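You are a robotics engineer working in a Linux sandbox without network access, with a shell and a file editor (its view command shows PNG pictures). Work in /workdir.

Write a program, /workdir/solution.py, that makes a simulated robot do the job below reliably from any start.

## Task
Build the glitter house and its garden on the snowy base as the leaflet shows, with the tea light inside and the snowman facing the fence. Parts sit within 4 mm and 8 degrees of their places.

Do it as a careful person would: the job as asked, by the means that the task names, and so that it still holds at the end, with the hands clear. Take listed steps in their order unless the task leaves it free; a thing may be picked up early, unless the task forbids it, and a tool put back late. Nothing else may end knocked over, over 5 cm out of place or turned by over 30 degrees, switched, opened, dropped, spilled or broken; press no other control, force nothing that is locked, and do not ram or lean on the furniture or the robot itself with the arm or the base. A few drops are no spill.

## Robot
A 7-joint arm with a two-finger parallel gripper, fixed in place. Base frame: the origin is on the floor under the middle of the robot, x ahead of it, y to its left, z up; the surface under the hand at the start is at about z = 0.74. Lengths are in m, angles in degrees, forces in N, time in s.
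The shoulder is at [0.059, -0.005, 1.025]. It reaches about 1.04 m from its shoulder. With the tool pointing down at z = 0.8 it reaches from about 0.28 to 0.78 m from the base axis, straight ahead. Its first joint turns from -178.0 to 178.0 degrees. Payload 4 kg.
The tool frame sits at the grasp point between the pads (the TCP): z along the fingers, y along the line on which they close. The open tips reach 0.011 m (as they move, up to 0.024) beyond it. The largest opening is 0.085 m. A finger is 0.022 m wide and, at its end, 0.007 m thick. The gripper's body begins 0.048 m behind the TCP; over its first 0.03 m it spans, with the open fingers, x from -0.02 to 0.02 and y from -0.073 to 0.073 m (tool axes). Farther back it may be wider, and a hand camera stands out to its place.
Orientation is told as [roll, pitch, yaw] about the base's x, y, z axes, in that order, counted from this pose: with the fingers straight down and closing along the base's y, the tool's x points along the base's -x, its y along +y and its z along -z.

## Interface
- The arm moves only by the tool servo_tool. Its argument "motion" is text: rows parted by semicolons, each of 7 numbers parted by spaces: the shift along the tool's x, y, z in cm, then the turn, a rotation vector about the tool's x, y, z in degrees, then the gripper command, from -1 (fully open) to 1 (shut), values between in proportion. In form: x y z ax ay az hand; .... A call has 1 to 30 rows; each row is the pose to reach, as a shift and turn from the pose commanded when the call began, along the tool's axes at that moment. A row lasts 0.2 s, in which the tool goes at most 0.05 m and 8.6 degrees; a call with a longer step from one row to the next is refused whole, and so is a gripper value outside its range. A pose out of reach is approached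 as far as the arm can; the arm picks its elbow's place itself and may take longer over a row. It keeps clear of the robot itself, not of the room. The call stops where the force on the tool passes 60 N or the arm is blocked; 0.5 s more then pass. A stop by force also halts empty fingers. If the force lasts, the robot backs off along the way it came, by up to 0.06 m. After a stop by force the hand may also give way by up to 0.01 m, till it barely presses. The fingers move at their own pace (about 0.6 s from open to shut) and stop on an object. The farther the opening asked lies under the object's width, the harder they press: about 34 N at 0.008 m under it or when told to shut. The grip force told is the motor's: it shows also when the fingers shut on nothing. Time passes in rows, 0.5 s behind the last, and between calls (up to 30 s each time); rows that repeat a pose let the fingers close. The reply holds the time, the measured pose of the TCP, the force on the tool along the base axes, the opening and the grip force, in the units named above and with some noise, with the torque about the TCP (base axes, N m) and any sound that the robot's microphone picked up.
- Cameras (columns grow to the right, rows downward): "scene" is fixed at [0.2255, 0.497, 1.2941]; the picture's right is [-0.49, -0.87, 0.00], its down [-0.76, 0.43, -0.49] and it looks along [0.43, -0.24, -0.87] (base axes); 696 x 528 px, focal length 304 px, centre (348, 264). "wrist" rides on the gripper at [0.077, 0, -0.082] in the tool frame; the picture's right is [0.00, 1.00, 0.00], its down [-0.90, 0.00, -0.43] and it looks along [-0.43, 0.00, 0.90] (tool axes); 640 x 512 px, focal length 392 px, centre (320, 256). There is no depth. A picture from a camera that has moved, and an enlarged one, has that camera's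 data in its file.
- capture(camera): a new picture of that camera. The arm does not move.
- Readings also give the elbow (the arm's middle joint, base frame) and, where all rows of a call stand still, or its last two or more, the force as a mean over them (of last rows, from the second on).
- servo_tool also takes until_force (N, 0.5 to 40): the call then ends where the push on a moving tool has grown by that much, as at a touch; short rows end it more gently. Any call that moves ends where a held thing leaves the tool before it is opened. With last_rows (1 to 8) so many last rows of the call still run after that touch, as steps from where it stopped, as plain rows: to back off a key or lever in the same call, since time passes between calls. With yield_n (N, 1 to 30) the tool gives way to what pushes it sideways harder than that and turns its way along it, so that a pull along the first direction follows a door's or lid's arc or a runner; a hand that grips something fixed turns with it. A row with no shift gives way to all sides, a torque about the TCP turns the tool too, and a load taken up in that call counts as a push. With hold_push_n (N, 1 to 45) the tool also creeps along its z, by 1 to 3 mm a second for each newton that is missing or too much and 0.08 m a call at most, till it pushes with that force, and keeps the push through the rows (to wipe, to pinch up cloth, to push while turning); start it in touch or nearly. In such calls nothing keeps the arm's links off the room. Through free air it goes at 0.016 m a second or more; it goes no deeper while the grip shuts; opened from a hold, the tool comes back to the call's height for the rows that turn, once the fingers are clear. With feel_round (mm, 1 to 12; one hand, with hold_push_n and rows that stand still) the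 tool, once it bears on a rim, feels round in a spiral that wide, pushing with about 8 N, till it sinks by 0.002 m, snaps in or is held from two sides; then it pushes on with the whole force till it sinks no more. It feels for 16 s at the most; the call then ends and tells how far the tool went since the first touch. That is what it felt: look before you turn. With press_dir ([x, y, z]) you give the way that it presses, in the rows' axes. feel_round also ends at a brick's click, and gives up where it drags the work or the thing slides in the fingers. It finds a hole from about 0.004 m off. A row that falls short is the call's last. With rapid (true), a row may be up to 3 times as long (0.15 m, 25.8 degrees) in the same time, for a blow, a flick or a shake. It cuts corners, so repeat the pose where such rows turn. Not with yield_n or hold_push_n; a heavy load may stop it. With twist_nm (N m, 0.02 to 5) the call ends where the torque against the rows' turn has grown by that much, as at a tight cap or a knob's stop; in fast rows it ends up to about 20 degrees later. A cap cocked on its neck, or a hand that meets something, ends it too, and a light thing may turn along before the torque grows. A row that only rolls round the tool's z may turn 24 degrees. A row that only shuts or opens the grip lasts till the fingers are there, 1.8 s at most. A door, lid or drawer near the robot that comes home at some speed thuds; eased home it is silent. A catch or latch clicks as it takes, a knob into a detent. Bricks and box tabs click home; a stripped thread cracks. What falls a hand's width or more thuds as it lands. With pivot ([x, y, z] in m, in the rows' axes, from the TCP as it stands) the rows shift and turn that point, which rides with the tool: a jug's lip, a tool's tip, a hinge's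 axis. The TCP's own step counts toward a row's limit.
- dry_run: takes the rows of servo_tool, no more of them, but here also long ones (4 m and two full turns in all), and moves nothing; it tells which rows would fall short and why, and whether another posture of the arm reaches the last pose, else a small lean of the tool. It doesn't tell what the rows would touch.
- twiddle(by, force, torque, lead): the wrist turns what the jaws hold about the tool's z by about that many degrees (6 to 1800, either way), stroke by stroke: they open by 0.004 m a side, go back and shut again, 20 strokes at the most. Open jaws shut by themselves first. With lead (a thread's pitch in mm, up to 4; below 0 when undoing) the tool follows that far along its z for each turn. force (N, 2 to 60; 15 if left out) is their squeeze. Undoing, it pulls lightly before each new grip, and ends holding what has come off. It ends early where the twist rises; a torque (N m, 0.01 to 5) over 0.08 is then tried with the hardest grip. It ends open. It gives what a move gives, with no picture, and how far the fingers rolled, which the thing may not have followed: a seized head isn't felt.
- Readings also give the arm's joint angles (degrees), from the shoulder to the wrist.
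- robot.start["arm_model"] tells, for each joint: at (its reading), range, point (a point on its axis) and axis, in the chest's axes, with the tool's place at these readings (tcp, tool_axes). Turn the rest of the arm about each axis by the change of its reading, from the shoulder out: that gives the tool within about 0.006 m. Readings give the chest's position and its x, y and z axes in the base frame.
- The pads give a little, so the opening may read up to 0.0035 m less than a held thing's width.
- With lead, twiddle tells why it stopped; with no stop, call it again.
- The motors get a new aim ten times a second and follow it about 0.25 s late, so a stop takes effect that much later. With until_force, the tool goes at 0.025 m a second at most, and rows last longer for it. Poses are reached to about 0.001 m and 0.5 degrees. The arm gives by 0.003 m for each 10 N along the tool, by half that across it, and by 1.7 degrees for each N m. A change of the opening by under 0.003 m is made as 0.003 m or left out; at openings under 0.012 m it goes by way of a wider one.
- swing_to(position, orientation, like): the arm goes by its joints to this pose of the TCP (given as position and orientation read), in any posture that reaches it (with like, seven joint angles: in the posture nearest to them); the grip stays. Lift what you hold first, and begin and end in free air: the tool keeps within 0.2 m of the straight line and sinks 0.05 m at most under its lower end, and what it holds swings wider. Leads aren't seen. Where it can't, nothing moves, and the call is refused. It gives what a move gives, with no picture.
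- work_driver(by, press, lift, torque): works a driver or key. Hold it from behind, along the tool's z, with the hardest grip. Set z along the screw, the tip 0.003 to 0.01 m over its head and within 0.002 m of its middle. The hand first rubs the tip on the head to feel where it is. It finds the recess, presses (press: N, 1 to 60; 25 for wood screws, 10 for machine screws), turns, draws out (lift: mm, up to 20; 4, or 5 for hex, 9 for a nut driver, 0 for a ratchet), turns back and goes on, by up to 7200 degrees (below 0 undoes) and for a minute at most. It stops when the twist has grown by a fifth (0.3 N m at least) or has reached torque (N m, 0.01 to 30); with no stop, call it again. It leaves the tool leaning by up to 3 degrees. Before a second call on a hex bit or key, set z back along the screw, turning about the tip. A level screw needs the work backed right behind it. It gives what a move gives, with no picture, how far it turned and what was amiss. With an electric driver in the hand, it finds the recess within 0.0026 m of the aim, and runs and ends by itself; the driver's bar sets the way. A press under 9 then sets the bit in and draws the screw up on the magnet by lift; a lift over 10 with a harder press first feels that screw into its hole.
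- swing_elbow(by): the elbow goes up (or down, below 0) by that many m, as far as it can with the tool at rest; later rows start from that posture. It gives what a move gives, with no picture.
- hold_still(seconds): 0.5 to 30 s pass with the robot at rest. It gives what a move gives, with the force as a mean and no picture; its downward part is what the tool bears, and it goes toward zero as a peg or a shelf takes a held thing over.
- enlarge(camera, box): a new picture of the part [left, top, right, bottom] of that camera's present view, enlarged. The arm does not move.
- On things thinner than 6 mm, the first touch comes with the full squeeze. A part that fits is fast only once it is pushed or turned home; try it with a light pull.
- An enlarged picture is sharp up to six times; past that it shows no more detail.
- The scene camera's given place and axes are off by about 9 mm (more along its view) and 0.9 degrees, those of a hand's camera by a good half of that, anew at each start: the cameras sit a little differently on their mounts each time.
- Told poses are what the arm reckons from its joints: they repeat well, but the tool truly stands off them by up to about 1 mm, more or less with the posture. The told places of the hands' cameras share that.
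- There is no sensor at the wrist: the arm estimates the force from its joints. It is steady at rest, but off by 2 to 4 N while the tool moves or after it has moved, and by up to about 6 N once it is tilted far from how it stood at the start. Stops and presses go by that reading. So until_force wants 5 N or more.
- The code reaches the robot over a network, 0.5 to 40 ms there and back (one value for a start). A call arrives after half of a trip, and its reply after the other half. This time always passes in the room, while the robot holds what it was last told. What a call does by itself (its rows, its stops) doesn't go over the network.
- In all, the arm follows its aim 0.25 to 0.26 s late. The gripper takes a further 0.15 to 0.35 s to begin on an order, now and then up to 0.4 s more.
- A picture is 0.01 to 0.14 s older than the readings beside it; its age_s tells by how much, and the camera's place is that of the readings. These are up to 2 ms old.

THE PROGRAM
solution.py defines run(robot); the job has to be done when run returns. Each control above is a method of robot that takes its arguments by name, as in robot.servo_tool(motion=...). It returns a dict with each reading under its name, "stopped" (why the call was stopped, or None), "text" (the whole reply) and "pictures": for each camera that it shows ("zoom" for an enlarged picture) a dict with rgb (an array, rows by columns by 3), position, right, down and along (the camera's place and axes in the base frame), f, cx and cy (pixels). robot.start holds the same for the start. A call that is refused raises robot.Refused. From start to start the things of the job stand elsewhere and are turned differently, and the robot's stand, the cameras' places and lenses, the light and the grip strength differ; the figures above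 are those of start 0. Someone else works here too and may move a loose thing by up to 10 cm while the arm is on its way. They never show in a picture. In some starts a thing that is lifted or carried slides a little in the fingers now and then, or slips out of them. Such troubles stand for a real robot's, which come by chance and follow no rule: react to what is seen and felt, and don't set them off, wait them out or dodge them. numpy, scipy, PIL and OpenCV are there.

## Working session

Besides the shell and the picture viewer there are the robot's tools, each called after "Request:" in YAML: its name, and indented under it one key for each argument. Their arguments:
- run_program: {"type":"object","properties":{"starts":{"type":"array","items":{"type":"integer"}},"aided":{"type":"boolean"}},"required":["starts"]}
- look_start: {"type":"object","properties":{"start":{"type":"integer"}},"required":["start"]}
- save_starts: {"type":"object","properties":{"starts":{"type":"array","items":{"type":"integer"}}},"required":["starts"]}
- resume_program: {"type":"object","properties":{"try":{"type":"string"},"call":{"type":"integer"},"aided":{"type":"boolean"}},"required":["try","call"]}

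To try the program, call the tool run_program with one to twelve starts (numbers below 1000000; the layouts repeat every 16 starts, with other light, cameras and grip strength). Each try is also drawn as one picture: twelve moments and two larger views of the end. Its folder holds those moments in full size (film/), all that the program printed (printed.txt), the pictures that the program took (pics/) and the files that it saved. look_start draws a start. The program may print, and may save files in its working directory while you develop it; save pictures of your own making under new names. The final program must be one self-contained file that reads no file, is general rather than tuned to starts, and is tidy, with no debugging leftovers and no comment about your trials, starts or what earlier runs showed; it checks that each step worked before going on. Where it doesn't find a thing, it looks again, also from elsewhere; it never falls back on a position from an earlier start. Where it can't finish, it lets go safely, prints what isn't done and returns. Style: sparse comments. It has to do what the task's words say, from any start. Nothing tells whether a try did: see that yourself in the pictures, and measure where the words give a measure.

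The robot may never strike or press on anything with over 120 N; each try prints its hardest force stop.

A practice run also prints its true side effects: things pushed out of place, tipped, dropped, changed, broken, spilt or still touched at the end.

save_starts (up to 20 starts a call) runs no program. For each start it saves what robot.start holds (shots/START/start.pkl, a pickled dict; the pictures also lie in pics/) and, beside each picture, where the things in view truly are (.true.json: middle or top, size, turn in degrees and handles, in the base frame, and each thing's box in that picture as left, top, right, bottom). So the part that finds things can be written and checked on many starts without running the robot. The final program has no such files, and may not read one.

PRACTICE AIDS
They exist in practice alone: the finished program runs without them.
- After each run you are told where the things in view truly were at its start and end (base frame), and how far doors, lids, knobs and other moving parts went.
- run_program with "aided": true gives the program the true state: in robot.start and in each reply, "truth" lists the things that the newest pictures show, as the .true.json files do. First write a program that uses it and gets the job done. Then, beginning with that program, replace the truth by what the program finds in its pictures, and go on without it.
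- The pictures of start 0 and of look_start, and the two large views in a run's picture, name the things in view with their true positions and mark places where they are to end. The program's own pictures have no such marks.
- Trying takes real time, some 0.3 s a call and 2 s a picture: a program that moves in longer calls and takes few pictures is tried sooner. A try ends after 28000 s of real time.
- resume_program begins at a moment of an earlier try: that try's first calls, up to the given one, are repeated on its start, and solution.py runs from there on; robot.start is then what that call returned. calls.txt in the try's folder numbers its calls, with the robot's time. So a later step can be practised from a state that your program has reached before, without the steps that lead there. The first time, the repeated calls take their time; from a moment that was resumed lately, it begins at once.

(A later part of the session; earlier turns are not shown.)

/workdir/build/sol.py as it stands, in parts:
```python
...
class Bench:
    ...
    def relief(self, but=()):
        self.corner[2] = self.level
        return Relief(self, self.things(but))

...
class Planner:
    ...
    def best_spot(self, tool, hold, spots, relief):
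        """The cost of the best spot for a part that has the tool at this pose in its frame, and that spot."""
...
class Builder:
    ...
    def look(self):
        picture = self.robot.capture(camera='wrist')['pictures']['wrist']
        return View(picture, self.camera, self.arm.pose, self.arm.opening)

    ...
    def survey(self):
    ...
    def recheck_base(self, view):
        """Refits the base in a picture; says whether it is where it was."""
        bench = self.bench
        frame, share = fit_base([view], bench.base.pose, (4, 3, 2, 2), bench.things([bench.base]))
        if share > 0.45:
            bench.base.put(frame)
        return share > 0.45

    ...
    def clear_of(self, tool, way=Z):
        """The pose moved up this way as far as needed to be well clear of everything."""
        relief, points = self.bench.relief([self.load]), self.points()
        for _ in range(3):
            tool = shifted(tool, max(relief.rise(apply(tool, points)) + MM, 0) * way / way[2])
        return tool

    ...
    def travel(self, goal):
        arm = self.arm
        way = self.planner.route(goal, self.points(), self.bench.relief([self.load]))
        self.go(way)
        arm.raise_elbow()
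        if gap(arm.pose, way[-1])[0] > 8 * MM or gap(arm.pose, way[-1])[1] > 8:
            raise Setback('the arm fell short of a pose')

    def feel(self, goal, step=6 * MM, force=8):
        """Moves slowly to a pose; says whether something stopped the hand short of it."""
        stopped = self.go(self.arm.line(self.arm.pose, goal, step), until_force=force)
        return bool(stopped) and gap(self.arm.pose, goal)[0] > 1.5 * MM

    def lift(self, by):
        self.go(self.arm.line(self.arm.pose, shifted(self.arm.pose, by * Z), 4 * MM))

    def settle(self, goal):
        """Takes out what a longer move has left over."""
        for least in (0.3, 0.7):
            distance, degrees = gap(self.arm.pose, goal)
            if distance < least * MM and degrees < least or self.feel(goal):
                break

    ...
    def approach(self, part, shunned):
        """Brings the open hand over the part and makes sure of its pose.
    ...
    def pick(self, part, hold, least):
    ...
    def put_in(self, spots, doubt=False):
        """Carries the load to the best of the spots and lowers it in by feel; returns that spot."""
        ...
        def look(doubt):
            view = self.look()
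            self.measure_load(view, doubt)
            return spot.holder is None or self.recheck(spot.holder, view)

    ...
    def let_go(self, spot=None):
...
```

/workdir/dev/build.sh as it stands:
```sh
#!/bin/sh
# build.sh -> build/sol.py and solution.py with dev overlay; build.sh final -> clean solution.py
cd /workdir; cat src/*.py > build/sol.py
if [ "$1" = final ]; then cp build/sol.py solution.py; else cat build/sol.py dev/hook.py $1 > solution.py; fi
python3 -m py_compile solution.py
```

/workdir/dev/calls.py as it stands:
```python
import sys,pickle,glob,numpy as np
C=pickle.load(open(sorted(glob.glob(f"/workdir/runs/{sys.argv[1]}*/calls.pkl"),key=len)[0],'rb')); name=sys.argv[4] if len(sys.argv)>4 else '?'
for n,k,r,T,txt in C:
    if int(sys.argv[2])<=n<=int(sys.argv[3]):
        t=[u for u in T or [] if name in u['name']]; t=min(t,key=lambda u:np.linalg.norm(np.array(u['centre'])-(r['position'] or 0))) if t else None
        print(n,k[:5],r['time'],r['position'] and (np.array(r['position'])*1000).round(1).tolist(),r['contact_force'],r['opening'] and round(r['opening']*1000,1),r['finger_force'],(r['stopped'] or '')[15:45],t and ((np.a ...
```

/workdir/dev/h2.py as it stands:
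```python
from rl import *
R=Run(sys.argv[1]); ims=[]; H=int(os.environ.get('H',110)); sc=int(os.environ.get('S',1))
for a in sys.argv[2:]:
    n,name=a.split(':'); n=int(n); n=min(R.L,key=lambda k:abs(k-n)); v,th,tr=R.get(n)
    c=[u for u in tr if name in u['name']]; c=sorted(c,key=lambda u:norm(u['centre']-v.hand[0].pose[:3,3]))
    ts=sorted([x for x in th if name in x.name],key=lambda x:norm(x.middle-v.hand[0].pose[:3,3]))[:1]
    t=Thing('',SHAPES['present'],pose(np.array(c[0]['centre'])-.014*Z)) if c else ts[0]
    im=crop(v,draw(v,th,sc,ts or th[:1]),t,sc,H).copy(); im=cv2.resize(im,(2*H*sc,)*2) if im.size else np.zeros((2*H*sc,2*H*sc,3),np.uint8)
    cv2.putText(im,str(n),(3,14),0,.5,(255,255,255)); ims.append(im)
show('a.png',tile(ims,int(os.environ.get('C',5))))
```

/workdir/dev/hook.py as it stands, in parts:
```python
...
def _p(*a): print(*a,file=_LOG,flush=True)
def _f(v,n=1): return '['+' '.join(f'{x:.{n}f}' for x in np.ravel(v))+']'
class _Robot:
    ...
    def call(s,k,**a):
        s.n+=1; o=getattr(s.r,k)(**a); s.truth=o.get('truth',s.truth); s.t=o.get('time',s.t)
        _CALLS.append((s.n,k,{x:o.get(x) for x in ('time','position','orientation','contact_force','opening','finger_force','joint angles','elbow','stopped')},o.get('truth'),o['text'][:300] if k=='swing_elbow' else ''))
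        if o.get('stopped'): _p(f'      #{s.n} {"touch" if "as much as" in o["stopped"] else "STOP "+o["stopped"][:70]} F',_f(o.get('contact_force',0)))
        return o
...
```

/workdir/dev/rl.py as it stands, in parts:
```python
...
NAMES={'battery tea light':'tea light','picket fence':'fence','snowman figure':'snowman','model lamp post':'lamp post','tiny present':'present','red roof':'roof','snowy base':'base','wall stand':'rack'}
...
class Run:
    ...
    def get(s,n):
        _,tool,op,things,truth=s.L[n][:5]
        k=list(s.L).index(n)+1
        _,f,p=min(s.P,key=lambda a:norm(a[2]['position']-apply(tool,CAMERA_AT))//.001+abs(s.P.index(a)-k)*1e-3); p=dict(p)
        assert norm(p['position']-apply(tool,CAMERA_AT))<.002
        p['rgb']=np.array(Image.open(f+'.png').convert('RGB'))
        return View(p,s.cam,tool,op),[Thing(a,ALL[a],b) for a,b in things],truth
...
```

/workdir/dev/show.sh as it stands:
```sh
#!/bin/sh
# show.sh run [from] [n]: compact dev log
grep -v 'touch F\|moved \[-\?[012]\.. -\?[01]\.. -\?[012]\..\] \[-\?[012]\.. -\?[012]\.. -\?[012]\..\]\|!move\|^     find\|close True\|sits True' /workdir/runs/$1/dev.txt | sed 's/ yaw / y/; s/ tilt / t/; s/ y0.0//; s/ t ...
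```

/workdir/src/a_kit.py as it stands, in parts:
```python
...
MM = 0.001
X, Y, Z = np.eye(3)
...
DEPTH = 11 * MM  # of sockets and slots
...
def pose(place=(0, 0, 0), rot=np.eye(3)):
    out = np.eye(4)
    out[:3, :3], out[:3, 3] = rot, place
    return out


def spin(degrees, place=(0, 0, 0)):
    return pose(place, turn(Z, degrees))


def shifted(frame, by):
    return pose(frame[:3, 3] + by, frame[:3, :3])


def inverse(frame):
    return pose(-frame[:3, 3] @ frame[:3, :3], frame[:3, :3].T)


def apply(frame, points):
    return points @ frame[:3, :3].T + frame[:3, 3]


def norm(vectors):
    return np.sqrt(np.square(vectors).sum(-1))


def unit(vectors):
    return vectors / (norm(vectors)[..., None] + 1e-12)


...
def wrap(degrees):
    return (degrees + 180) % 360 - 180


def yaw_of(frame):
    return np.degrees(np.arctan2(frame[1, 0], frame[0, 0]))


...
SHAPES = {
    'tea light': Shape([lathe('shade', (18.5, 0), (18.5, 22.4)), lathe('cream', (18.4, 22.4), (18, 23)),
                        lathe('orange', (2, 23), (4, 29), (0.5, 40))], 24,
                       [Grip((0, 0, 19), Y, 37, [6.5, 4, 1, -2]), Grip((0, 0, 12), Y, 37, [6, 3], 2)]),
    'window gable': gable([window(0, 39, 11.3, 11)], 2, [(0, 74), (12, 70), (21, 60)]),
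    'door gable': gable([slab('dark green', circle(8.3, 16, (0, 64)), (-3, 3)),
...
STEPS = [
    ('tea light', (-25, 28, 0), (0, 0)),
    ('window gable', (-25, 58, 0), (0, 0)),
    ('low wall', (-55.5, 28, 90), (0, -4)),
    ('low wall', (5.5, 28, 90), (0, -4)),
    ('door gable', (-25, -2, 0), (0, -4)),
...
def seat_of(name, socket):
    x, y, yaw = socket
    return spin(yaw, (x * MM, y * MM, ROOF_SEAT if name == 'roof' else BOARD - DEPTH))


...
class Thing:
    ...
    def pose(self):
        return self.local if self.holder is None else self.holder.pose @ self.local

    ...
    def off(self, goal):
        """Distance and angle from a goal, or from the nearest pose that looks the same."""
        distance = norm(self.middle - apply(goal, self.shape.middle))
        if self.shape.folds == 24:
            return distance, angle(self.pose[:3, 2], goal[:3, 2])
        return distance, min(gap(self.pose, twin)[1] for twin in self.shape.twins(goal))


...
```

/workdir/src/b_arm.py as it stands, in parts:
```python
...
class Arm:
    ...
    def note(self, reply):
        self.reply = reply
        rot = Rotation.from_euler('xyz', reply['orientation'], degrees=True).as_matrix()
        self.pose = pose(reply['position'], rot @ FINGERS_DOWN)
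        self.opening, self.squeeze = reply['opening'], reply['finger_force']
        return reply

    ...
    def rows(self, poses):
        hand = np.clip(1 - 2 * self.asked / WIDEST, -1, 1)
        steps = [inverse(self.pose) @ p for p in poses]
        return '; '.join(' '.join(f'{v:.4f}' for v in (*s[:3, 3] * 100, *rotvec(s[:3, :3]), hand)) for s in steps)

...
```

```bash
cd /workdir; dev/build.sh; ls runs | tail -8; dev/show.sh 016_start21 1 170
```

```text
014_start3
014_start30
015_start17
015_start30
016_start18
016_start21
016_start25
016_start31
survey #19 19s mount [4.5 1.1 -8.9] lost [] leaflet True [0.5 0.4 -0.7] y-0.2
tea light #22 q 0.77 to seat [-0.0 0.2 -0.8]
   DROP #30 at [55 -17 59]
   !put_in: left the tool
   in #37 lean 1 off 3.2 0.4
tea light #41 q 0.85 to seat [0.2 0.4 -0.8]
   in #55 off 1.0 0.5
window gable #62 q 0.83 lean 30 to seat [-0.2 0.9 -0.3]
   load #70 s 0.92/0.92 moved [-0.4 -1.2 -6.9] [-0.5 0.1 -0.4] err [-0.5 1.3 0.3] y-0.7 t0.5/0
   in #74 lean 30 off 1.0 0.1
low wall #81 q 0.76 lean 10 to seat [-0.0 0.5 -0.3] y0.4
   DROP #97 at [-55 3 90]
   search #117 q 0.74 at [-56 28 34] [0.4 0.1 -1.3] y-0.2
low wall #117 q 0.20 None [0.4 0.1 -1.3] y-0.2
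low wall #119 q 0.75 to seat [0.5 0.3 -0.3] y0.2
   DROP #128 at [-132 -33 162]
   search #150 q 0.65 at [-130 -23 19] [0.5 0.1 -0.4] t90.1/90
low wall #154 q 0.83 lean 40 to stand [-0.7 0.5 -0.4] t90.1/90
   in #167 lean 50 off 0.5 0.3
low wall #172 q 0.80 lean 20 to seat [-0.6 0.4 -1.3] y-0.1 t0.0/1
   in #191 lean 20 off 0.3 0.5
door gable #198 q 0.54 lean 10 to seat [1.0 0.6 -0.3] y0.2
   in #214 lean 10 off 1.3 0.5
   confirm fails roof #221 0.00
   search #239 q 0.94 at [176 44 34] [0.1 0.9 -0.8] y0.2
roof #242 q 0.92 to seat [0.2 0.6 -0.8] y0.2
   DROP #252 at [17 32 187]
   search #272 q 0.80 at [55 15 69] [-0.1 0.1 -0.8] t31.8/32
roof #275 q 0.85 lean 12 to seat [0.5 0.4 -0.8] t31.8/32
   in #287 lean 20 off 1.4 0.2
blue tree #295 q 0.87 lean 10 to seat [0.2 0.9 -0.3]
   DROP #303 at [323 53 182]
   search #323 q 0.91 at [325 55 30] [0.2 0.5 -0.3]
blue tree #326 q 0.75 lean 10 to seat [0.3 0.5 -0.3]
   in #342 lean 11 off 1.6 0.3
gold tree #350 q 0.86 to seat [0.0 1.0 -0.8]
   DROP #361 at [88 7 70]
   in #363 off 0.7 1.3
green tree #372 q 0.88 to seat [0.9 0.4 -0.3]
   DROP #380 at [110 -29 163]
   search #403 q 0.77 at [186 -52 12] [0.1 0.6 -1.1] t101.6/101
green tree #405 q 0.72 lean 12 to bed [0.0 0.8 -1.1] t101.6/101
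   load #415 s 0.80/0.80 moved [0.8 0.8 -5.3] [-0.0 0.8 -0.5] err [0.2 -1.4 -6.7] t102.2/101
   in #418 lean 13 off 3.1 1.8
green tree #423 q 0.82 lean 52 to stand [1.2 1.1 -0.7] t101.6/101
   in #437 lean 50 off 0.4 1.0
green tree #441 q 0.87 to seat [0.7 0.8 -1.3]
   in #454 lean 1 off 1.2 0.8
present #462 q 0.82 lean 10 to seat [0.6 0.7 -0.7] y0.1
   DROP #472 at [173 -98 63]
   search #494 q 0.64 at [191 -134 10] [0.5 -0.2 -0.7] t90.1/90
present #499 q 0.62 lean 30 to stand [1.0 1.1 -0.7] t90.1/90
   in #511 lean 59 off 0.5 0.7
present #518 q 0.77 to seat [0.5 0.9 -0.7] y0.1
   in #559 lean 3 off 3.2 0.9
snowman #566 q 0.64 to seat [-0.0 1.1 -0.3] y0.8
   DROP #576 at [26 -34 122]
   search #629 q 0.29 at [14 -25 53] [9.9 16.1 4.7] t51.1/0
   confirm fails snowman #634 0.17
   search #664 q 0.35 at [-95 3 3] [-48.8 111.7 -45.1] t57.6/0
   !approach: no room
GIVE UP the snowman could not be put in place
lamp post #674 q 0.77 to seat [0.0 0.4 -0.8]
   DROP #683 at [235 -38 135]
   search #703 q 0.86 at [235 -39 35] [0.6 0.4 -0.8]
lamp post #705 q 0.79 to seat [0.7 0.6 -0.8]
   in #723 off 1.4 0.9
fence #730 q 0.82 to seat [0.8 0.4 -0.8] y0.3
   DROP #738 at [-201 -88 100]
   search #758 q 0.88 at [-201 -89 25] [0.9 1.0 -0.8] y0.3
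fence #760 q 0.84 to seat [0.1 0.6 -0.8] y0.3
   in #773 off 0.9 0.3
fence #780 q 0.69 to seat [0.3 -0.0 -0.8] y0.1
   DROP #789 at [-190 -136 101]
   search #811 q 0.87 at [-206 -135 25] [0.4 0.2 -0.8] y0.1
fence #816 q 0.54 to seat [0.4 -0.0 -0.8]
   load #826 s 0.00/0.76 moved [-6.1 -0.4 1.4] [-0.3 11.9 0.2] err [2.1 -1.2 0.7] y-0.0 t11.7/0
   !put_in: it does not go in
   load #890 s 0.48/0.60 moved [-26.1 0.3 1.1] [-0.0 55.0 0.3] err [9.0 -10.0 -6.7] t55.0/11
   !put_in: it turned in the fingers
   search #915 q 0.59 at [-198 -47 1] [12.7 117.8 -17.7] t163.0/0
   !approach: no room
GIVE UP the fence could not be put in place
end #923 sim 1808s real 1559ss
```

```bash
cd /workdir; dev/show.sh 016_start25 1 170; echo; dev/show.sh 016_start31 1 170
```

```text
survey #19 19s mount [-3.1 3.2 -15.3] lost [] leaflet True [0.0 1.1 2.5] y-0.1
tea light #24 q 0.77 to seat [2.2 0.3 2.5]
   DROP #33 at [-21 -30 125]
   search #57 q 0.72 at [-24 -57 38] [0.8 0.4 2.5]
tea light #62 q 0.56 to seat [2.0 1.1 2.5]
   in #74 lean 1 off 0.4 0.6
window gable #81 q 0.89 lean 10 to seat [-0.3 1.3 3.0] y0.4
   DROP #89 at [98 196 168]
   search #109 q 0.88 at [113 208 52] [0.9 -0.4 2.0] y0.3 t0.0/1
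window gable #111 q 0.91 lean 10 to seat [1.5 0.5 2.0] y0.6 t0.0/1
   in #130 lean 10 off 0.7 0.1
low wall #137 q 0.76 lean 10 to seat [0.6 1.5 3.0] y0.5
   DROP #147 at [-55 -2 172]
   search #170 q 0.60 at [-26 63 60] [33.0 35.5 20.7] t45.2/16
   !approach: no room
GIVE UP the low wall could not be put in place
low wall #182 q 0.79 to seat [1.2 1.8 3.0] y0.5
   DROP #190 at [-18 161 166]
   search #211 q 0.72 at [-22 180 34] [1.0 1.3 3.0] y0.4
low wall #213 q 0.78 to seat [0.2 0.7 3.0]
   in #229 off 0.6 0.3
door gable #236 q 0.55 lean 10 to seat [1.3 1.0 3.0] y0.6
   DROP #244 at [68 196 174]
   search #264 q 0.82 at [67 199 52] [0.3 0.3 2.0] y0.3 t0.0/1
door gable #266 q 0.50 lean 10 to seat [0.6 0.2 2.0] y0.5 t0.0/1
   in #283 lean 10 off 2.7 0.1
blue tree #291 q 0.88 to seat [0.5 0.0 3.0]
   DROP #301 at [-77 10 147]
   search #325 q 0.60 at [-74 50 28] [0.5 1.8 2.5] t103.9/103
   !approach: no room
GIVE UP the blue tree could not be put in place
gold tree #337 q 0.81 to seat [0.9 0.5 2.5]
   in #348 lean 1 off 1.0 0.6
green tree #356 q 0.89 to seat [0.8 -0.0 3.0]
   DROP #370 at [56 49 72]
   in #372 off 0.4 0.9
present #380 q 0.81 to seat [0.7 0.7 2.5]
   DROP #395 at [86 -49 57]
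   amiss ['blue tree']
   search #415 q 0.85 at [86 -50 21] [0.8 1.3 3.5] y-1.1
present #415 q 0.00 None [0.8 1.3 3.5] y-1.1
snowman #418 q 0.51 to seat [0.9 1.3 3.0] y1.4
   DROP #426 at [54 -115 127]
   search #449 q 0.68 at [60 -147 30] [0.6 0.9 2.0] y0.2
snowman #451 q 0.67 to seat [0.8 0.5 2.0] y-1.9
   in #462 off 1.4 1.9
lamp post #471 q 0.86 to seat [1.7 0.5 2.5]
   DROP #481 at [-88 -16 112]
   search #504 q 0.77 at [-70 -33 53] [1.4 0.8 2.5]
lamp post #509 q 0.86 to seat [1.9 1.3 2.5]
   in #521 lean 1 off 1.6 0.2
fence #529 q 0.53 to seat [0.2 0.7 2.5] y0.5
   DROP #541 at [-57 -58 63]
   load #544 s 0.00/0.73 moved [-15.8 -0.7 -1.0] [-0.2 30.0 0.5] err [8.0 1.6 13.1] t30.2/2
   !put_in: it turned in the fingers
   !put_in: there is no room for the hand
      #547 STOP stopped in row 12: the held thing left the tool; the commanded pose is F [-1.2 -0.3 0.1]
   search #569 q 0.66 at [0 -126 2] [0.6 1.1 3.5] t89.6/90
fence #572 q 0.73 lean 60 to stand [-0.0 -1.7 3.5] t89.6/90
   close False q 0.70 44.0/44.5/49.0 0.0N [0.8 -2.4 2.5] t89.6/90
fence #581 q 0.71 lean 60 to stand [-0.2 -2.4 3.5] t89.6/90
   close False q 0.73 44.0/44.5/49.0 0.1N [1.2 -2.3 2.5] t89.6/90
fence #590 q 0.70 lean 60 to stand [-0.1 -2.1 3.5] t89.6/90
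   close False q 0.66 44.0/44.5/49.0 0.1N [0.9 -2.1 3.5] t89.6/90
fence #599 q 0.71 lean 60 to stand [0.9 -2.1 3.5] t89.6/90
   close False q 0.70 44.0/44.5/49.0 0.3N [-0.2 -1.8 3.5] t89.6/90
fence #608 q 0.71 lean 60 to stand [0.7 -1.5 3.5] t89.6/90
   close False q 0.69 44.0/44.5/49.0 0.1N [2.2 -1.7 3.5] t89.6/90
fence #617 q 0.70 lean 60 to stand [0.2 -1.2 3.5] t89.6/90
   close False q 0.68 44.0/44.5/49.0 0.1N [0.2 -2.4 3.5] t89.6/90
fence #625 q 0.68 lean 60 to stand [0.2 -2.3 3.5] t89.6/90
   close False q 0.68 44.0/44.5/49.0 0.0N [1.0 -2.2 3.5] t89.6/90
GIVE UP the fence could not be put in place
fence #635 q 0.47 to seat [0.6 1.0 2.5] y0.7
   DROP #644 at [-112 150 156]
   search #669 q 0.69 at [-114 159 25] [1.1 1.4 2.5] y0.5
fence #674 q 0.68 to seat [1.4 2.0 2.5] y0.4
   in #686 off 0.3 0.3
inspected #701
end #703 sim 1317s real 1025ss

survey #19 19s mount [0.2 -3.9 11.2] lost [] leaflet True [-0.7 0.5 0.9] y-0.1
tea light #21 q 0.70 lean 10 to seat [0.7 0.5 0.9]
   DROP #29 at [26 -26 61]
   !put_in: left the tool
   load #33 s 0.74/0.74 moved [0.1 -0.3 -7.1] [0.1 -0.2 -0.0] err [-1.6 1.5 0.9] t0.3/0
   in #37 lean 10 off 0.6 0.4
tea light #41 q 0.79 lean 10 to seat [-0.7 1.5 0.9]
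   in #54 lean 10 off 0.5 1.4
window gable #61 q 0.87 lean 20 to seat [-1.1 0.4 1.4] y-0.1
   DROP #77 at [-25 54 58]
   in #79 lean 20 off 0.2 0.3
low wall #87 q 0.75 lean 10 to seat [-0.6 0.6 1.4] y0.1
   DROP #94 at [-67 -1 153]
   search #114 q 0.63 at [-59 3 26] [-0.6 1.0 1.3] t82.9/83
low wall #118 q 0.83 lean 34 to stand [-0.4 0.7 1.3] t82.9/83
   in #133 lean 51 off 0.2 0.5
low wall #138 q 0.79 to seat [-0.3 1.0 0.4] y0.4
   in #156 off 0.9 0.4
low wall #164 q 0.75 lean 10 to seat [-0.6 0.4 1.4] y0.1
   DROP #172 at [-203 -47 81]
   !put_in: it does not go in
   !put_down: the arm fell short of a pose
   search #244 q 0.65 at [111 -160 2] [-0.1 1.2 1.9] t90.7/90
low wall #249 q 0.44 lean 61 to stand [0.1 1.1 1.9] t90.7/90
   in #264 lean 29 off 1.0 0.3
low wall #270 q 0.83 lean 10 to seat [-0.7 1.1 0.4] y0.3
   in #286 lean 10 off 0.7 0.4
door gable #294 q 0.83 lean 10 to seat [-0.5 0.2 1.4] y-0.4
   DROP #310 at [-24 -4 67]
   load #312 s 0.84/0.84 moved [0.0 0.3 -6.8] [0.0 0.1 -0.2] err [-1.2 0.7 1.7] y-0.4 t0.1/0
   in #312 lean 10 off 0.4 0.2
roof #321 q 0.85 lean 10 to seat [-0.6 0.6 0.9] y-0.1
   in #334 lean 11 off 0.1 0.2
blue tree #342 q 0.89 lean 30 to seat [0.3 0.4 1.4]
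   DROP #358 at [-104 42 72]
   search #379 q 0.84 at [-92 46 37] [-0.6 0.5 2.4]
blue tree #379 q 0.84 None [-0.6 0.5 2.4]
gold tree #382 q 0.71 lean 10 to seat [-0.4 0.7 0.9]
   in #395 lean 8 off 0.7 0.6
green tree #402 q 0.83 lean 20 to seat [0.0 1.2 1.4]
   DROP #411 at [197 35 138]
   search #432 q 0.87 at [197 41 45] [-0.4 0.6 1.4]
green tree #436 q 0.74 lean 20 to seat [0.1 1.2 1.4]
   load #449 s 0.67/0.67 moved [2.7 0.6 -1.3] [0.4 -3.1 -0.0] err [-0.6 2.1 -1.3] t3.2/0
   in #449 lean 18 off 2.7 3.2
present #456 q 0.71 to seat [-0.4 0.3 0.9] y-0.0
   load #467 s 0.95/0.95 moved [-1.3 -0.2 -0.2] [0.0 3.6 0.0] err [-0.9 0.5 0.3] y0.1 t3.6/1
   DROP #473 at [87 -48 55]
   load #475 s 0.65/0.65 moved [-2.8 0.2 -1.6] [0.4 7.8 -0.4] err [1.3 3.6 4.0] y3.2 t7.8/14
   load #481 s 0.88/0.88 moved [-3.2 0.4 -0.2] [-0.0 8.0 -0.0] err [1.8 3.7 2.6] y0.2 t8.2/5
   !put_in: it does not go in
   in #524 lean 18 off 1.5 0.8
present #528 q 0.73 to seat [-1.0 0.8 0.9] y-0.3
   load #540 s 0.96/0.96 moved [-1.4 -0.4 -0.2] [0.1 4.0 0.0] err [-0.9 0.7 0.6] y0.2 t4.0/1
   !put_in: it does not go in
   in #592 lean 3 off 1.7 0.9
present #596 q 0.83 to seat [-1.0 1.1 0.9] y0.1
   load #608 s 0.94/0.94 moved [-1.0 -0.5 -0.2] [-0.0 3.3 0.0] err [-1.5 0.9 0.2] y0.5 t2.9/1
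   !put_in: it does not go in
   in #660 lean 2 off 1.2 0.3
present #665 q 0.80 to seat [-0.6 0.2 0.9] y-0.2
   load #677 s 0.95/0.95 moved [-1.3 0.5 -0.2] [0.1 3.7 -0.2] err [-0.7 1.1 0.5] y0.3 t4.0/1
   !put_in: it does not go in
   in #730 lean 3 off 0.9 0.4
present #737 q 0.81 to seat [-0.1 0.7 0.9] y0.4
   load #751 s 0.93/0.93 moved [-1.4 -0.1 -0.2] [-0.0 4.0 0.0] err [-1.0 1.0 -0.4] y0.5 t4.1/0
   in #751 off 1.3 4.1
snowman #760 q 0.69 to seat [-0.8 0.2 1.4] y-0.1
   base? #775 [-0.1 0.4 0.9] y0.4
   in #775 lean 1 off 1.5 0.2
lamp post #782 q 0.80 to seat [-1.1 0.4 0.9]
   DROP #796 at [-88 -16 96]
   search #816 q 0.85 at [-88 -16 42] [-1.0 1.2 1.9]
lamp post #816 q 0.85 None [-1.0 1.2 1.9]
fence #819 q 0.76 to seat [-1.3 0.7 0.9] y-0.2
   in #831 off 0.8 0.4
fence #839 q 0.48 to seat [-1.2 1.1 0.9] y-0.4
   DROP #848 at [-166 -109 107]
   search #869 q 0.42 at [-245 -135 -5] [-78.0 41.6 -28.5] t95.0/90
   !approach: no room
GIVE UP the fence could not be put in place
end #878 sim 1400s real 1329ss
```

```bash
cd /workdir; grep -n "load #\(53[0-9]\|54[0-9]\|55[0-9]\|60[0-9]\)" runs/016_start31/dev.txt | cut -c1-150; cd dev; H=70 S=3 C=3 python3 h2.py 016_start31 528:present 532:present 537:present 540:present 543:present 546:present; python3 calls.py 016_start31 528 548 present
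```

```text
173:   load #537 s 0.91/0.91 moved [0.7 -0.7 -0.4] [0.1 -0.7 0.1] err [-1.0 1.1 0.3] yaw 0.6 tilt 0.9/0
175:   load #540 s 0.96/0.96 moved [-1.4 -0.4 -0.2] [0.1 4.0 0.0] err [-0.9 0.7 0.6] yaw 0.2 tilt 4.0/1
176:   load #542 s 0.96/0.96 moved [2.2 0.1 -1.2] [-0.0 -2.3 -0.1] err [-1.8 -0.5 -0.9] yaw 0.2 tilt 1.8/1
178:   load #546 s 0.94/0.94 moved [-1.0 0.0 -0.0] [-0.1 2.5 -0.1] err [-1.9 0.4 -1.4] yaw -0.3 tilt 2.8/1
179:   load #548 s 0.95/0.96 moved [1.5 -0.1 -1.3] [-0.0 -1.8 0.0] err [-2.1 -1.0 -2.2] yaw 0.0 tilt 0.7/1
181:   load #552 s 0.95/0.95 moved [-0.8 0.2 0.8] [0.0 2.0 -0.1] err [-1.6 -0.7 -1.3] yaw -0.3 tilt 1.7/2
182:   load #554 s 0.96/0.96 moved [1.3 -0.1 -1.1] [-0.0 -1.7 0.0] err [-2.6 -1.5 -1.9] yaw -0.4 tilt 0.2/2
184:   load #557 s 0.94/0.94 moved [-0.8 -0.1 -0.0] [-0.0 1.7 -0.0] err [-2.0 -1.5 -2.1] yaw 0.3 tilt 1.7/2
185:   load #559 s 0.96/0.96 moved [1.0 -0.1 -0.6] [0.0 -1.4 -0.0] err [-3.0 -2.0 -2.5] yaw 0.3 tilt 0.4/2
208:   load #605 s 0.95/0.95 moved [0.5 -0.8 -0.8] [0.2 -0.5 0.2] err [-0.9 0.8 -0.2] yaw 0.5 tilt 0.3/0
210:   load #608 s 0.94/0.94 moved [-1.0 -0.5 -0.2] [-0.0 3.3 0.0] err [-1.5 0.9 0.2] yaw 0.5 tilt 2.9/1
528 captu None None None None None  ([462, 350, 754], 0, 0.028) 
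529 servo 892.2 [460.8, 350.4, 808.0] [-1.3, 2.4, 2.0] 31.2 0.0  ([462, 350, 754], 0, 0.028) 
530 servo 894.0 [460.6, 350.5, 777.1] [0.9, 2.4, 1.9] 31.2 0.1  ([462, 350, 754], 0, 0.028) 
531 captu None None None None None  ([462, 350, 754], 0, 0.028) 
532 servo 894.8 [461.7, 351.3, 777.9] [1.1, 2.5, 1.1] 31.2 0.0  ([462, 350, 754], 0, 0.028) 
533 servo 895.5 [460.5, 350.6, 778.2] [0.4, 2.9, 2.4] 31.2 0.1  ([462, 350, 754], 0, 0.028) 
534 servo 897.5 [460.5, 350.7, 778.3] [0.4, 2.9, 2.5] 20.0 17.9  ([461, 350, 754], 0, 0.028) 
535 servo 899.2 [461.2, 351.3, 795.4] [-0.5, 4.0, -0.1] 20.0 18.1  ([461, 351, 771], 0, 0.028) 
536 servo 902.4 [596.0, 383.9, 807.1] [-0.1, 2.5, 0.6] 20.0 18.4  ([596, 383, 783], 0, 0.028) 
537 captu None None None None None  ([596, 383, 783], 0, 0.028) 
538 servo 903.5 [597.9, 384.0, 799.8] [1.1, 2.9, 1.0] 20.0 17.4  ([598, 384, 775], 1, 0.028) 
539 servo 905.9 [597.7, 383.8, 793.6] [0.4, 3.3, 1.8] 20.0 18.1 9: the force on the tool chang ([598, 384, 769], 1, 0.028) 
540 captu None None None None None  ([598, 384, 769], 1, 0.028) 
541 servo 907.5 [597.7, 383.9, 803.3] [-1.2, 2.8, 1.0] 20.0 17.6  ([598, 384, 779], 1, 0.028) 
542 captu None None None None None  ([598, 384, 779], 1, 0.028) 
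543 servo 909.3 [598.6, 385.7, 800.1] [0.8, 3.4, 1.5] 20.0 17.0  ([598, 385, 776], 1, 0.028) 
544 servo 910.1 [598.6, 386.0, 801.6] [0.6, 2.3, 0.3] 20.0 18.1  ([598, 385, 777], 1, 0.028) 
545 servo 912.3 [598.8, 386.1, 795.8] [0.4, 2.7, 1.7] 20.0 17.4 8: the force on the tool chang ([599, 385, 772], 1, 0.028) 
546 captu None None None None None  ([599, 385, 772], 1, 0.028) 
547 servo 913.8 [598.3, 385.7, 804.2] [0.6, 3.9, -0.3] 20.0 17.7  ([598, 385, 780], 1, 0.028) 
548 captu None None None None None  ([598, 385, 780], 1, 0.028) 
```

View /workdir/pics/a.png

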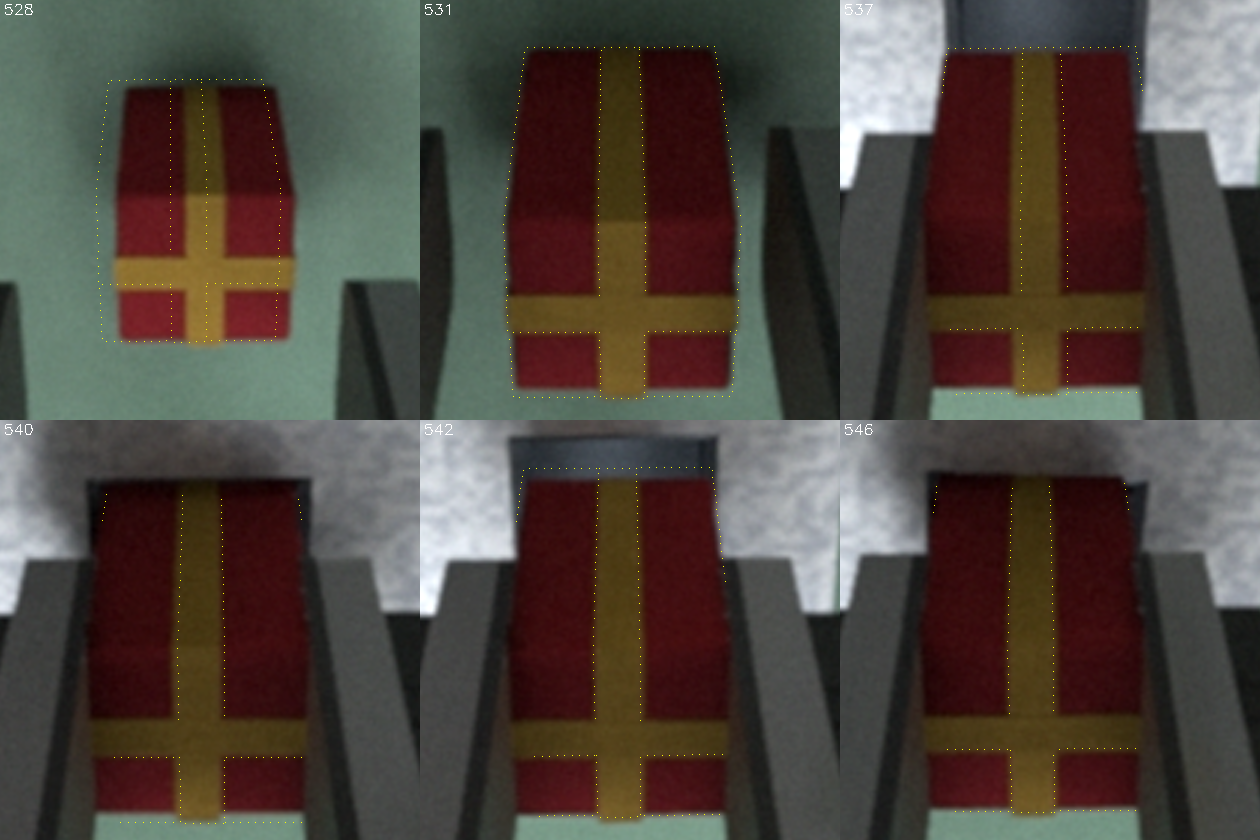

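```bash
cd /workdir/dev; cat > ins.py <<'E'
from rl import *
import glob
only=sys.argv[2:] 
for d in sorted(glob.glob(f'/workdir/runs/{sys.argv[1]}*')):
    try: L,m,g=pickle.load(open(d+'/views.pkl','rb')); C={c[0]:c for c in pickle.load(open(d+'/calls.pkl','rb'))}
    except Exception: continue
    print(os.path.basename(d)); B=None
    for l in L:
        n,tool,op,things,truth,load=l
        b=[u for u in truth if u['name']=='snowy base']
        if b: B=b[0]
        if not load or B is None or only and load[0] not in only: continue
        base=spin(B['yaw'],np.array(B['centre'])-.009*Z); mine=dict(things)['base']
        if abs(wrap(yaw_of(mine)-B['yaw']))>90: base=base@spin(180)
        for k in (n-2,n-1):
            c=[u for u in C[k][3] or [] if NAMES.get(u['name'],u['name'])==load[0]]
            if not c: break
            u=min(c,key=lambda u:norm(u['centre']-tool[:3,3])); sh=SHAPES[load[0]]
            s=min([base@seat_of(a,b) for a,b,_ in STEPS if a==load[0]],key=lambda s:norm(s[:3,3]-u['centre']))
            y=tool[:3,1]; R=np.c_[unit(np.cross(y,Z)),y,Z]; off=(u['centre']-apply(s,sh.middle*Z))@R*1000
            f=360/sh.folds
            if k==n-2: o1=off; y1=0 if f==15 else (u['yaw']-yaw_of(s)+f/2)%f-f/2; t1=u['tilt']
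        else:
            if off[2]<12.5 and abs(off[:2]).max()<8 and 12<o1[2]<17: print(f'  #{n} {load[0]:12s} before',o1,f'yaw {y1:.1f} t{t1} after',off,'t',u['tilt'],'TOUCH' if C[n-1][2]['stopped'] else '', 'STUCK' if off[2]>4.5 else '')
E
python3 ins.py 016 | cut -c1-120 | awk '/^0/{c=0} {if(c++<34)print}'; python3 -c "
import pickle;C=pickle.load(open('/workdir/runs/016_start31/calls.pkl','rb'));print([u for u in C[535][3] if 'present' in u['name'] or 'base' in u['name']])"
```

```text
016_start18
  #34 tea light    before [-1.1  1.1 14. ] yaw 0.0 t1 after [-0.4  0.3 -1. ] t 0  
  #165 low wall     before [ 0.5 -0.5 13.5] yaw 0.0 t4 after [ 0.5 -0.6  5.5] t 4 TOUCH STUCK
  #171 low wall     before [-0.9 -0.6 13.5] yaw 0.0 t4 after [0.5 0.8 1.5] t 3  
  #277 blue tree    before [-0.3  0.2 14.5] yaw 0.0 t0 after [-0.5 -0.8 -0.5] t 1  
  #844 green tree   before [ 0.4  0.  15.5] yaw 0.0 t1 after [-1.1  0.  -0.5] t 1  
  #923 present      before [ 0.1  0.2 14. ] yaw 0.0 t0 after [ 0.1  0.1 -1. ] t 0  
  #1044 lamp post    before [ 0.1 -0.4 14. ] yaw 0.0 t1 after [ 0.1 -0.5 -1. ] t 1  
  #1066 fence        before [-0.4 -0.3 14. ] yaw 1.0 t0 after [0.3 0.4 0. ] t 0  
016_start21
  #55 tea light    before [-0.  -0.7 13. ] yaw 0.0 t1 after [-0.  -0.7  0. ] t 0  
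  #74 window gable before [ 0.9  1.  13.5] yaw 0.0 t0 after [-0.6 -0.4 -0.5] t 0  
  #191 low wall     before [-0.2  0.8 14.5] yaw 0.0 t1 after [-0.2  0.7  0.5] t 0  
  #287 roof         before [-0.  -0.7 13. ] yaw 0.0 t0 after [-0.  -0.7 -0. ] t 0  
  #342 blue tree    before [ 0.9  0.8 13.5] yaw 0.0 t1 after [ 0.2  0.2 -0.5] t 0  
  #454 green tree   before [ 0.7  0.2 13.5] yaw 0.0 t1 after [-0.1  0.5 -0.5] t 1  
  #531 present      before [-0.4  0.7 15. ] yaw -1.0 t0 after [-0.4  0.7  8. ] t 0 TOUCH STUCK
  #537 present      before [ 0.3 -0.1 16. ] yaw 3.0 t0 after [ 0.3 -0.   8. ] t 1 TOUCH STUCK
  #542 present      before [-1.1 -0.1 16. ] yaw -3.0 t2 after [-1.9  0.6 10. ] t 2 TOUCH STUCK
  #548 present      before [-1.9 -0.5 17. ] yaw 7.0 t2 after [-2.5  0.3 11. ] t 2 TOUCH STUCK
  #723 lamp post    before [-0.7  1.4 15. ] yaw 0.0 t0 after [0.  0.6 0. ] t 1  
  #773 fence        before [-1.3  0.3 16. ] yaw -1.0 t1 after [-1.3  0.3  1. ] t 0  
  #831 fence        before [ 2.5 -0.3 13. ] yaw 0.0 t12 after [ 2.5 -0.3  8. ] t 12 TOUCH STUCK
  #837 fence        before [ 1.8 -1.  13. ] yaw 0.0 t11 after [ 2.5 -0.4  8. ] t 11 TOUCH STUCK
  #842 fence        before [ 3.9 -0.4 13. ] yaw -1.0 t11 after [ 3.9 -0.4  9. ] t 11 TOUCH STUCK
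  #848 fence        before [ 1.1 -0.3 14. ] yaw 0.0 t11 after [-0.3 -0.3  7. ] t 11 TOUCH STUCK
  #854 fence        before [ 2.5  1.1 14. ] yaw -1.0 t11 after [3.2 0.4 9. ] t 11 TOUCH STUCK
  #859 fence        before [ 2.9 -2.  13. ] yaw 0.0 t11 after [ 2.2 -1.3 12. ] t 11 TOUCH STUCK
  #865 fence        before [ 5.  -0.1 14. ] yaw 0.0 t12 after [ 5.  -0.1  9. ] t 11 TOUCH STUCK
  #871 fence        before [-2.8 -0.6 15. ] yaw 0.0 t11 after [-2.7  0.7  5. ] t 11 TOUCH STUCK
016_start25
  #74 tea light    before [ 0.1  0.1 14. ] yaw 0.0 t1 after [ 0.1  0.1 -1. ] t 0  
  #130 window gable before [ 1.2  0.  12.5] yaw 0.0 t1 after [ 1.2 -0.9  0.5] t 1  
  #229 low wall     before [-1.3  1.5 15.5] yaw 0.0 t0 after [-1.2  0.5  0.5] t 0  
  #348 gold tree    before [-0.1  0.4 13. ] yaw 0.0 t1 after [ 0.6 -0.5 -1. ] t 1  
  #462 snowman      before [-0.5  0.2 14.5] yaw 2.0 t0 after [-0.5  0.1 -0.5] t 0  
  #521 lamp post    before [-0.3  0.6 14. ] yaw 0.0 t0 after [ 0.5  0.9 -1. ] t 0  
  #686 fence        before [-1.  -0.8 15. ] yaw -1.0 t0 after [-1.   0.2  0. ] t 0  
016_start31
  #54 tea light    before [-0.4 -0.6 14. ] yaw 0.0 t1 after [-0.5  0.4  0. ] t 1  
  #156 low wall     before [-0.1  0.5 12.5] yaw -1.0 t0 after [ 0.5 -0.2  0.5] t 0  
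  #286 low wall     before [-0.7  1.3 13.5] yaw 0.0 t1 after [-0.9  0.   0.5] t 1  
  #334 roof         before [ 0.1  0.7 15. ] yaw 0.0 t0 after [ 0.1  0.6 -0. ] t 1  
  #395 gold tree    before [-0.2  0.9 14. ] yaw 0.0 t2 after [ 0.7 -0.2 -1. ] t 1  
  #449 green tree   before [-0.3  0.9 15.5] yaw 0.0 t2 after [-1.3  0.8 -0.5] t 0  
  #467 present      before [-0.3 -0.2 15. ] yaw 0.0 t1 after [-0.3 -0.2  8. ] t 1 TOUCH STUCK
  #481 present      before [ 1.2  1.  13. ] yaw -3.0 t5 after [0.5 0.4 8. ] t 5 TOUCH STUCK
  #487 present      before [ 4.1  0.7 13. ] yaw 0.0 t3 after [ 6.1 -0.3 12. ] t 3  STUCK
  #540 present      before [-0.9  0.6 14. ] yaw 0.0 t1 after [-0.9  0.6  8. ] t 1 TOUCH STUCK
  #546 present      before [-1.7 -0.  16. ] yaw 4.0 t1 after [-2.2  0.8 11. ] t 1 TOUCH STUCK
  #552 present      before [-1.6  1.2 17. ] yaw -3.0 t2 after [-2.3  0.6 10. ] t 2 TOUCH STUCK
  #557 present      before [-3.   0.5 17. ] yaw 7.0 t2 after [-3.   0.5 11. ] t 2 TOUCH STUCK
  #567 present      before [-1.7 -0.  17. ] yaw 0.0 t2 after [-0.9  0.6  8. ] t 3 TOUCH STUCK
  #608 present      before [-0.9  0.5 15. ] yaw 0.0 t0 after [-0.9  0.5  8. ] t 1 TOUCH STUCK
  #613 present      before [-2.2  0.9 16. ] yaw 4.0 t1 after [-2.2  0.9 10. ] t 1 TOUCH STUCK
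  #619 present      before [-3.1 -0.  17. ] yaw -3.0 t2 after [-2.3  0.6 10. ] t 2 TOUCH STUCK
  #625 present      before [-2.2  1.  17. ] yaw 7.0 t2 after [-3.   0.5 11. ] t 2 TOUCH STUCK
  #641 present      before [-5.1  1.2 17. ] yaw 1.0 t3 after [-7.3  0.7 11. ] t 2 TOUCH STUCK
  #677 present      before [-0.9  0.5 15. ] yaw 0.0 t1 after [-0.9  0.5  8. ] t 1 TOUCH STUCK
  #682 present      before [-2.2  0.8 15. ] yaw 3.0 t1 after [-2.2  0.9 10. ] t 1 TOUCH STUCK
  #687 present      before [-3.7  0.5 17. ] yaw -3.0 t1 after [-1.6  1.2 10. ] t 2 TOUCH STUCK
  #692 present      before [-3.6  1.2 17. ] yaw 7.0 t2 after [-3.   0.4 11. ] t 2 TOUCH STUCK
  #704 present      before [-1.5  1.2 17. ] yaw 0.0 t2 after [-1.5  1.3  9. ] t 2 TOUCH STUCK
  #751 present      before [-1.7  0.  15. ] yaw 0.0 t1 after [-0.9  0.6 -0. ] t 0  
  #775 snowman      before [ 0.4  0.5 15.5] yaw 2.0 t1 after [-0.5  0.8 -0.5] t 1  
  #831 fence        before [-0.6  0.1 15. ] yaw 1.0 t0 after [0.2 0.7 0. ] t 0  
[{'name': 'snowy base', 'centre': [0.56, 0.476, 0.749], 'size': [0.224, 0.152, 0.018], 'yaw': -38.0, 'tilt': 0, 'foot_top_z': [0.74, 0.758]}, {'name': 'tiny present', 'centre': [0.596, 0.383, 0.783], 'size': [0.02, 0.02, 0.028], 'yaw': 52.0, 'tilt': 0, 'foot_top_z': [0.768, 0.797]}]
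```

```bash
cd /workdir; cat > dev/e10.py <<'E'
def _exp(s):
    s.survey(); arm,bench=s.arm,s.bench
    def tr(name):
        c=[u for u in s.robot.truth if name in u['name']]
        return (_f(np.array(c[0]['centre'])*1000,0),c[0]['yaw'],c[0]['tilt']) if c else None
    for k in (9,10,12,7):
        part=bench.parts[k]
        hold,spots,least=s.approach(part,[]); s.pick(part,hold,least)
        spot=s.planner.best_spot(inverse(part.local),hold,spots,bench.relief([part]))[1]
        def tool(height,aside=0,yaw=0):
            middle=apply(spot.pose,part.shape.middle*Z)
            return spin(yaw,middle+height*Z+aside)@shifted(spot.pose,-middle)@inverse(part.local)
        s.travel(s.clear_of(tool(DEPTH+.012)))
        for along,across,yaw in [(0,0,0),(1,0,0),(-1,0,0),(0,1,0),(0,-1,0),(0,0,3),(0,0,-5),(2.5,0,0),(0,-2.5,0),(-3,2,2)][:10 if k==9 else 10:1 if k==9 else 2]+[(0,0,0)]:
            v=s.look(); s.recheck_base(v); 
            aside=(unit(np.cross(arm.pose[:3,1],Z))*along+arm.pose[:3,1]*across)*MM
            s.settle(tool(DEPTH+3*MM,aside,yaw)); s.feel(tool(-MM,aside,yaw),1.5*MM,8)
            h=(arm.pose[2,3]-tool(0)[2,3])*1000
            _p(f'E {part.name} {along} {across} {yaw}: h {h:.1f}',tr('base'),arm.reply['contact_force'])
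            if h>4.5:
                t0=arm.reply['time']; p0=arm.pose
                r=arm.note(s.robot.servo_tool(motion=arm.rows([arm.pose]*2),hold_push_n=9,feel_round=3,press_dir=(-Z@arm.pose[:3,:3]).tolist()))
                _p(f'E    round h {(arm.pose[2,3]-tool(0)[2,3])*1000:.1f} {r["time"]-t0:.1f}s',_f((arm.pose-p0)[:3,3]*1000),tr('base'),r['contact_force'],(r['stopped'] or '')[:150])
                if k==9 and along==1: _p(r['text'][:600])
            s.lift(tool(DEPTH+8*MM)[2,3]-arm.pose[2,3])
        s.let_go(s.put_in(spots))
Builder.build=_exp
E
dev/build.sh dev/e10.py
```

```text
(no output)
```

Request:
run_program:
  starts: [31,21]
  aided: true

```text
start 31: the program ran to its end; ended at 272 s after 145 calls; force stops 0; side effects: none; picture: runs/017_start31/film.png
truly, at the start (base frame, m): snowy base middle [0.561, 0.477, 0.749], turned -38.0 degrees; picket fence middle [0.29, 0.518, 0.765], turned -46.0 degrees; picket fence middle [0.324, 0.55, 0.765], turned -46.0 degrees; low wall middle [0.357, 0.582, 0.774], turned -46.0 degrees; low wall middle [0.39, 0.614, 0.774], turned -46.0 degrees; door gable middle [0.423, 0.646, 0.792], turned -46.0 degrees; window gable middle [0.456, 0.678, 0.792], turned -46.0 degrees; battery tea light middle [0.591, 0.276, 0.76], turned 132.0 degrees; green tree middle [0.745, 0.387, 0.785], turned -78.0 degrees; gold tree middle [0.677, 0.321, 0.777], turned 82.0 degrees; blue tree middle [0.667, 0.242, 0.77], turned -151.0 degrees; snowman figure middle [0.479, 0.272, 0.77], turned 15.0 degrees; model lamp post middle [0.431, 0.434, 0.775], turned 118.0 degrees; tiny present middle [0.469, 0.346, 0.754], turned 153.0 degrees; red roof middle [0.628, 0.147, 0.774], turned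 61.0 degrees; wall stand middle [0.373, 0.598, 0.749], turned -46.0 degrees
truly, at the end (base frame, m): snowy base middle [0.559, 0.473, 0.749], turned -40.0 degrees; picket fence middle [0.29, 0.518, 0.765], turned -46.0 degrees; picket fence middle [0.324, 0.55, 0.765], turned -46.0 degrees; low wall middle [0.357, 0.582, 0.774], turned -46.0 degrees; low wall middle [0.39, 0.614, 0.774], turned -46.0 degrees; door gable middle [0.423, 0.646, 0.792], turned -46.0 degrees; window gable middle [0.456, 0.678, 0.792], turned -46.0 degrees; battery tea light middle [0.591, 0.276, 0.76], turned 132.0 degrees; green tree middle [0.745, 0.387, 0.785], turned -78.0 degrees; gold tree middle [0.677, 0.321, 0.777], turned 82.0 degrees; blue tree middle [0.667, 0.242, 0.77], turned -151.0 degrees; snowman figure middle [0.479, 0.272, 0.77], turned 15.0 degrees; model lamp post middle [0.431, 0.434, 0.775], turned 118.0 degrees; tiny present middle [0.591, 0.382, 0.763], turned 140.0 degrees; red roof middle [0.628, 0.147, 0.774], turned 61.0 degrees; glitter house leaflet middle [0.717, 0.633, 0.873], turned -48.0 degrees
Stopped: it does not go in
Not in place: tea light, window gable, low wall, low wall, door gable, roof, blue tree, gold tree, green tree, present, snowman, lamp post, fence, fence

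start 21: the program ran to its end; ended at 258 s after 102 calls; force stops 0; side effects: none; picture: runs/017_start21/film.png
truly, at the start (base frame, m): snowy base middle [0.479, 0.466, 0.749], turned -44.0 degrees; picket fence middle [0.237, 0.511, 0.765], turned -49.0 degrees; picket fence middle [0.272, 0.541, 0.765], turned -49.0 degrees; low wall middle [0.306, 0.572, 0.774], turned -49.0 degrees; low wall middle [0.341, 0.602, 0.774], turned -49.0 degrees; door gable middle [0.375, 0.633, 0.792], turned -49.0 degrees; window gable middle [0.41, 0.663, 0.792], turned -49.0 degrees; battery tea light middle [0.541, 0.305, 0.76], turned 130.0 degrees; green tree middle [0.516, 0.24, 0.785], turned 63.0 degrees; gold tree middle [0.429, 0.309, 0.777], turned 31.0 degrees; blue tree middle [0.751, 0.279, 0.77], turned 170.0 degrees; snowman figure middle [0.337, 0.41, 0.77], turned 123.0 degrees; model lamp post middle [0.621, 0.274, 0.775], turned 98.0 degrees; tiny present middle [0.596, 0.088, 0.754], turned 55.0 degrees; red roof middle [0.681, 0.359, 0.774], turned 34.0 degrees; wall stand middle [0.323, 0.587, 0.749], turned -49.0 degrees
truly, at the end (base frame, m): snowy base middle [0.475, 0.473, 0.749], turned -46.0 degrees; picket fence middle [0.237, 0.511, 0.765], turned -49.0 degrees; picket fence middle [0.272, 0.541, 0.765], turned -49.0 degrees; low wall middle [0.306, 0.572, 0.774], turned -49.0 degrees; low wall middle [0.341, 0.602, 0.774], turned -49.0 degrees; door gable middle [0.375, 0.633, 0.792], turned -49.0 degrees; window gable middle [0.41, 0.663, 0.792], turned -49.0 degrees; battery tea light middle [0.541, 0.305, 0.76], turned 130.0 degrees; green tree middle [0.516, 0.24, 0.785], turned 63.0 degrees; gold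 tree middle [0.429, 0.309, 0.777], turned 31.0 degrees; blue tree middle [0.751, 0.279, 0.77], turned 170.0 degrees; snowman figure middle [0.337, 0.41, 0.77], turned 123.0 degrees; model lamp post middle [0.621, 0.274, 0.775], turned 98.0 degrees; tiny present middle [0.388, 0.401, 0.754], turned -56.0 degrees; red roof middle [0.681, 0.359, 0.774], turned 34.0 degrees; wall stand middle [0.323, 0.587, 0.749], turned -49.0 degrees
Stopped: there is no room for the hand
Not in place: tea light, window gable, low wall, low wall, door gable, roof, blue tree, gold tree, green tree, present, snowman, lamp post, fence, fence
```

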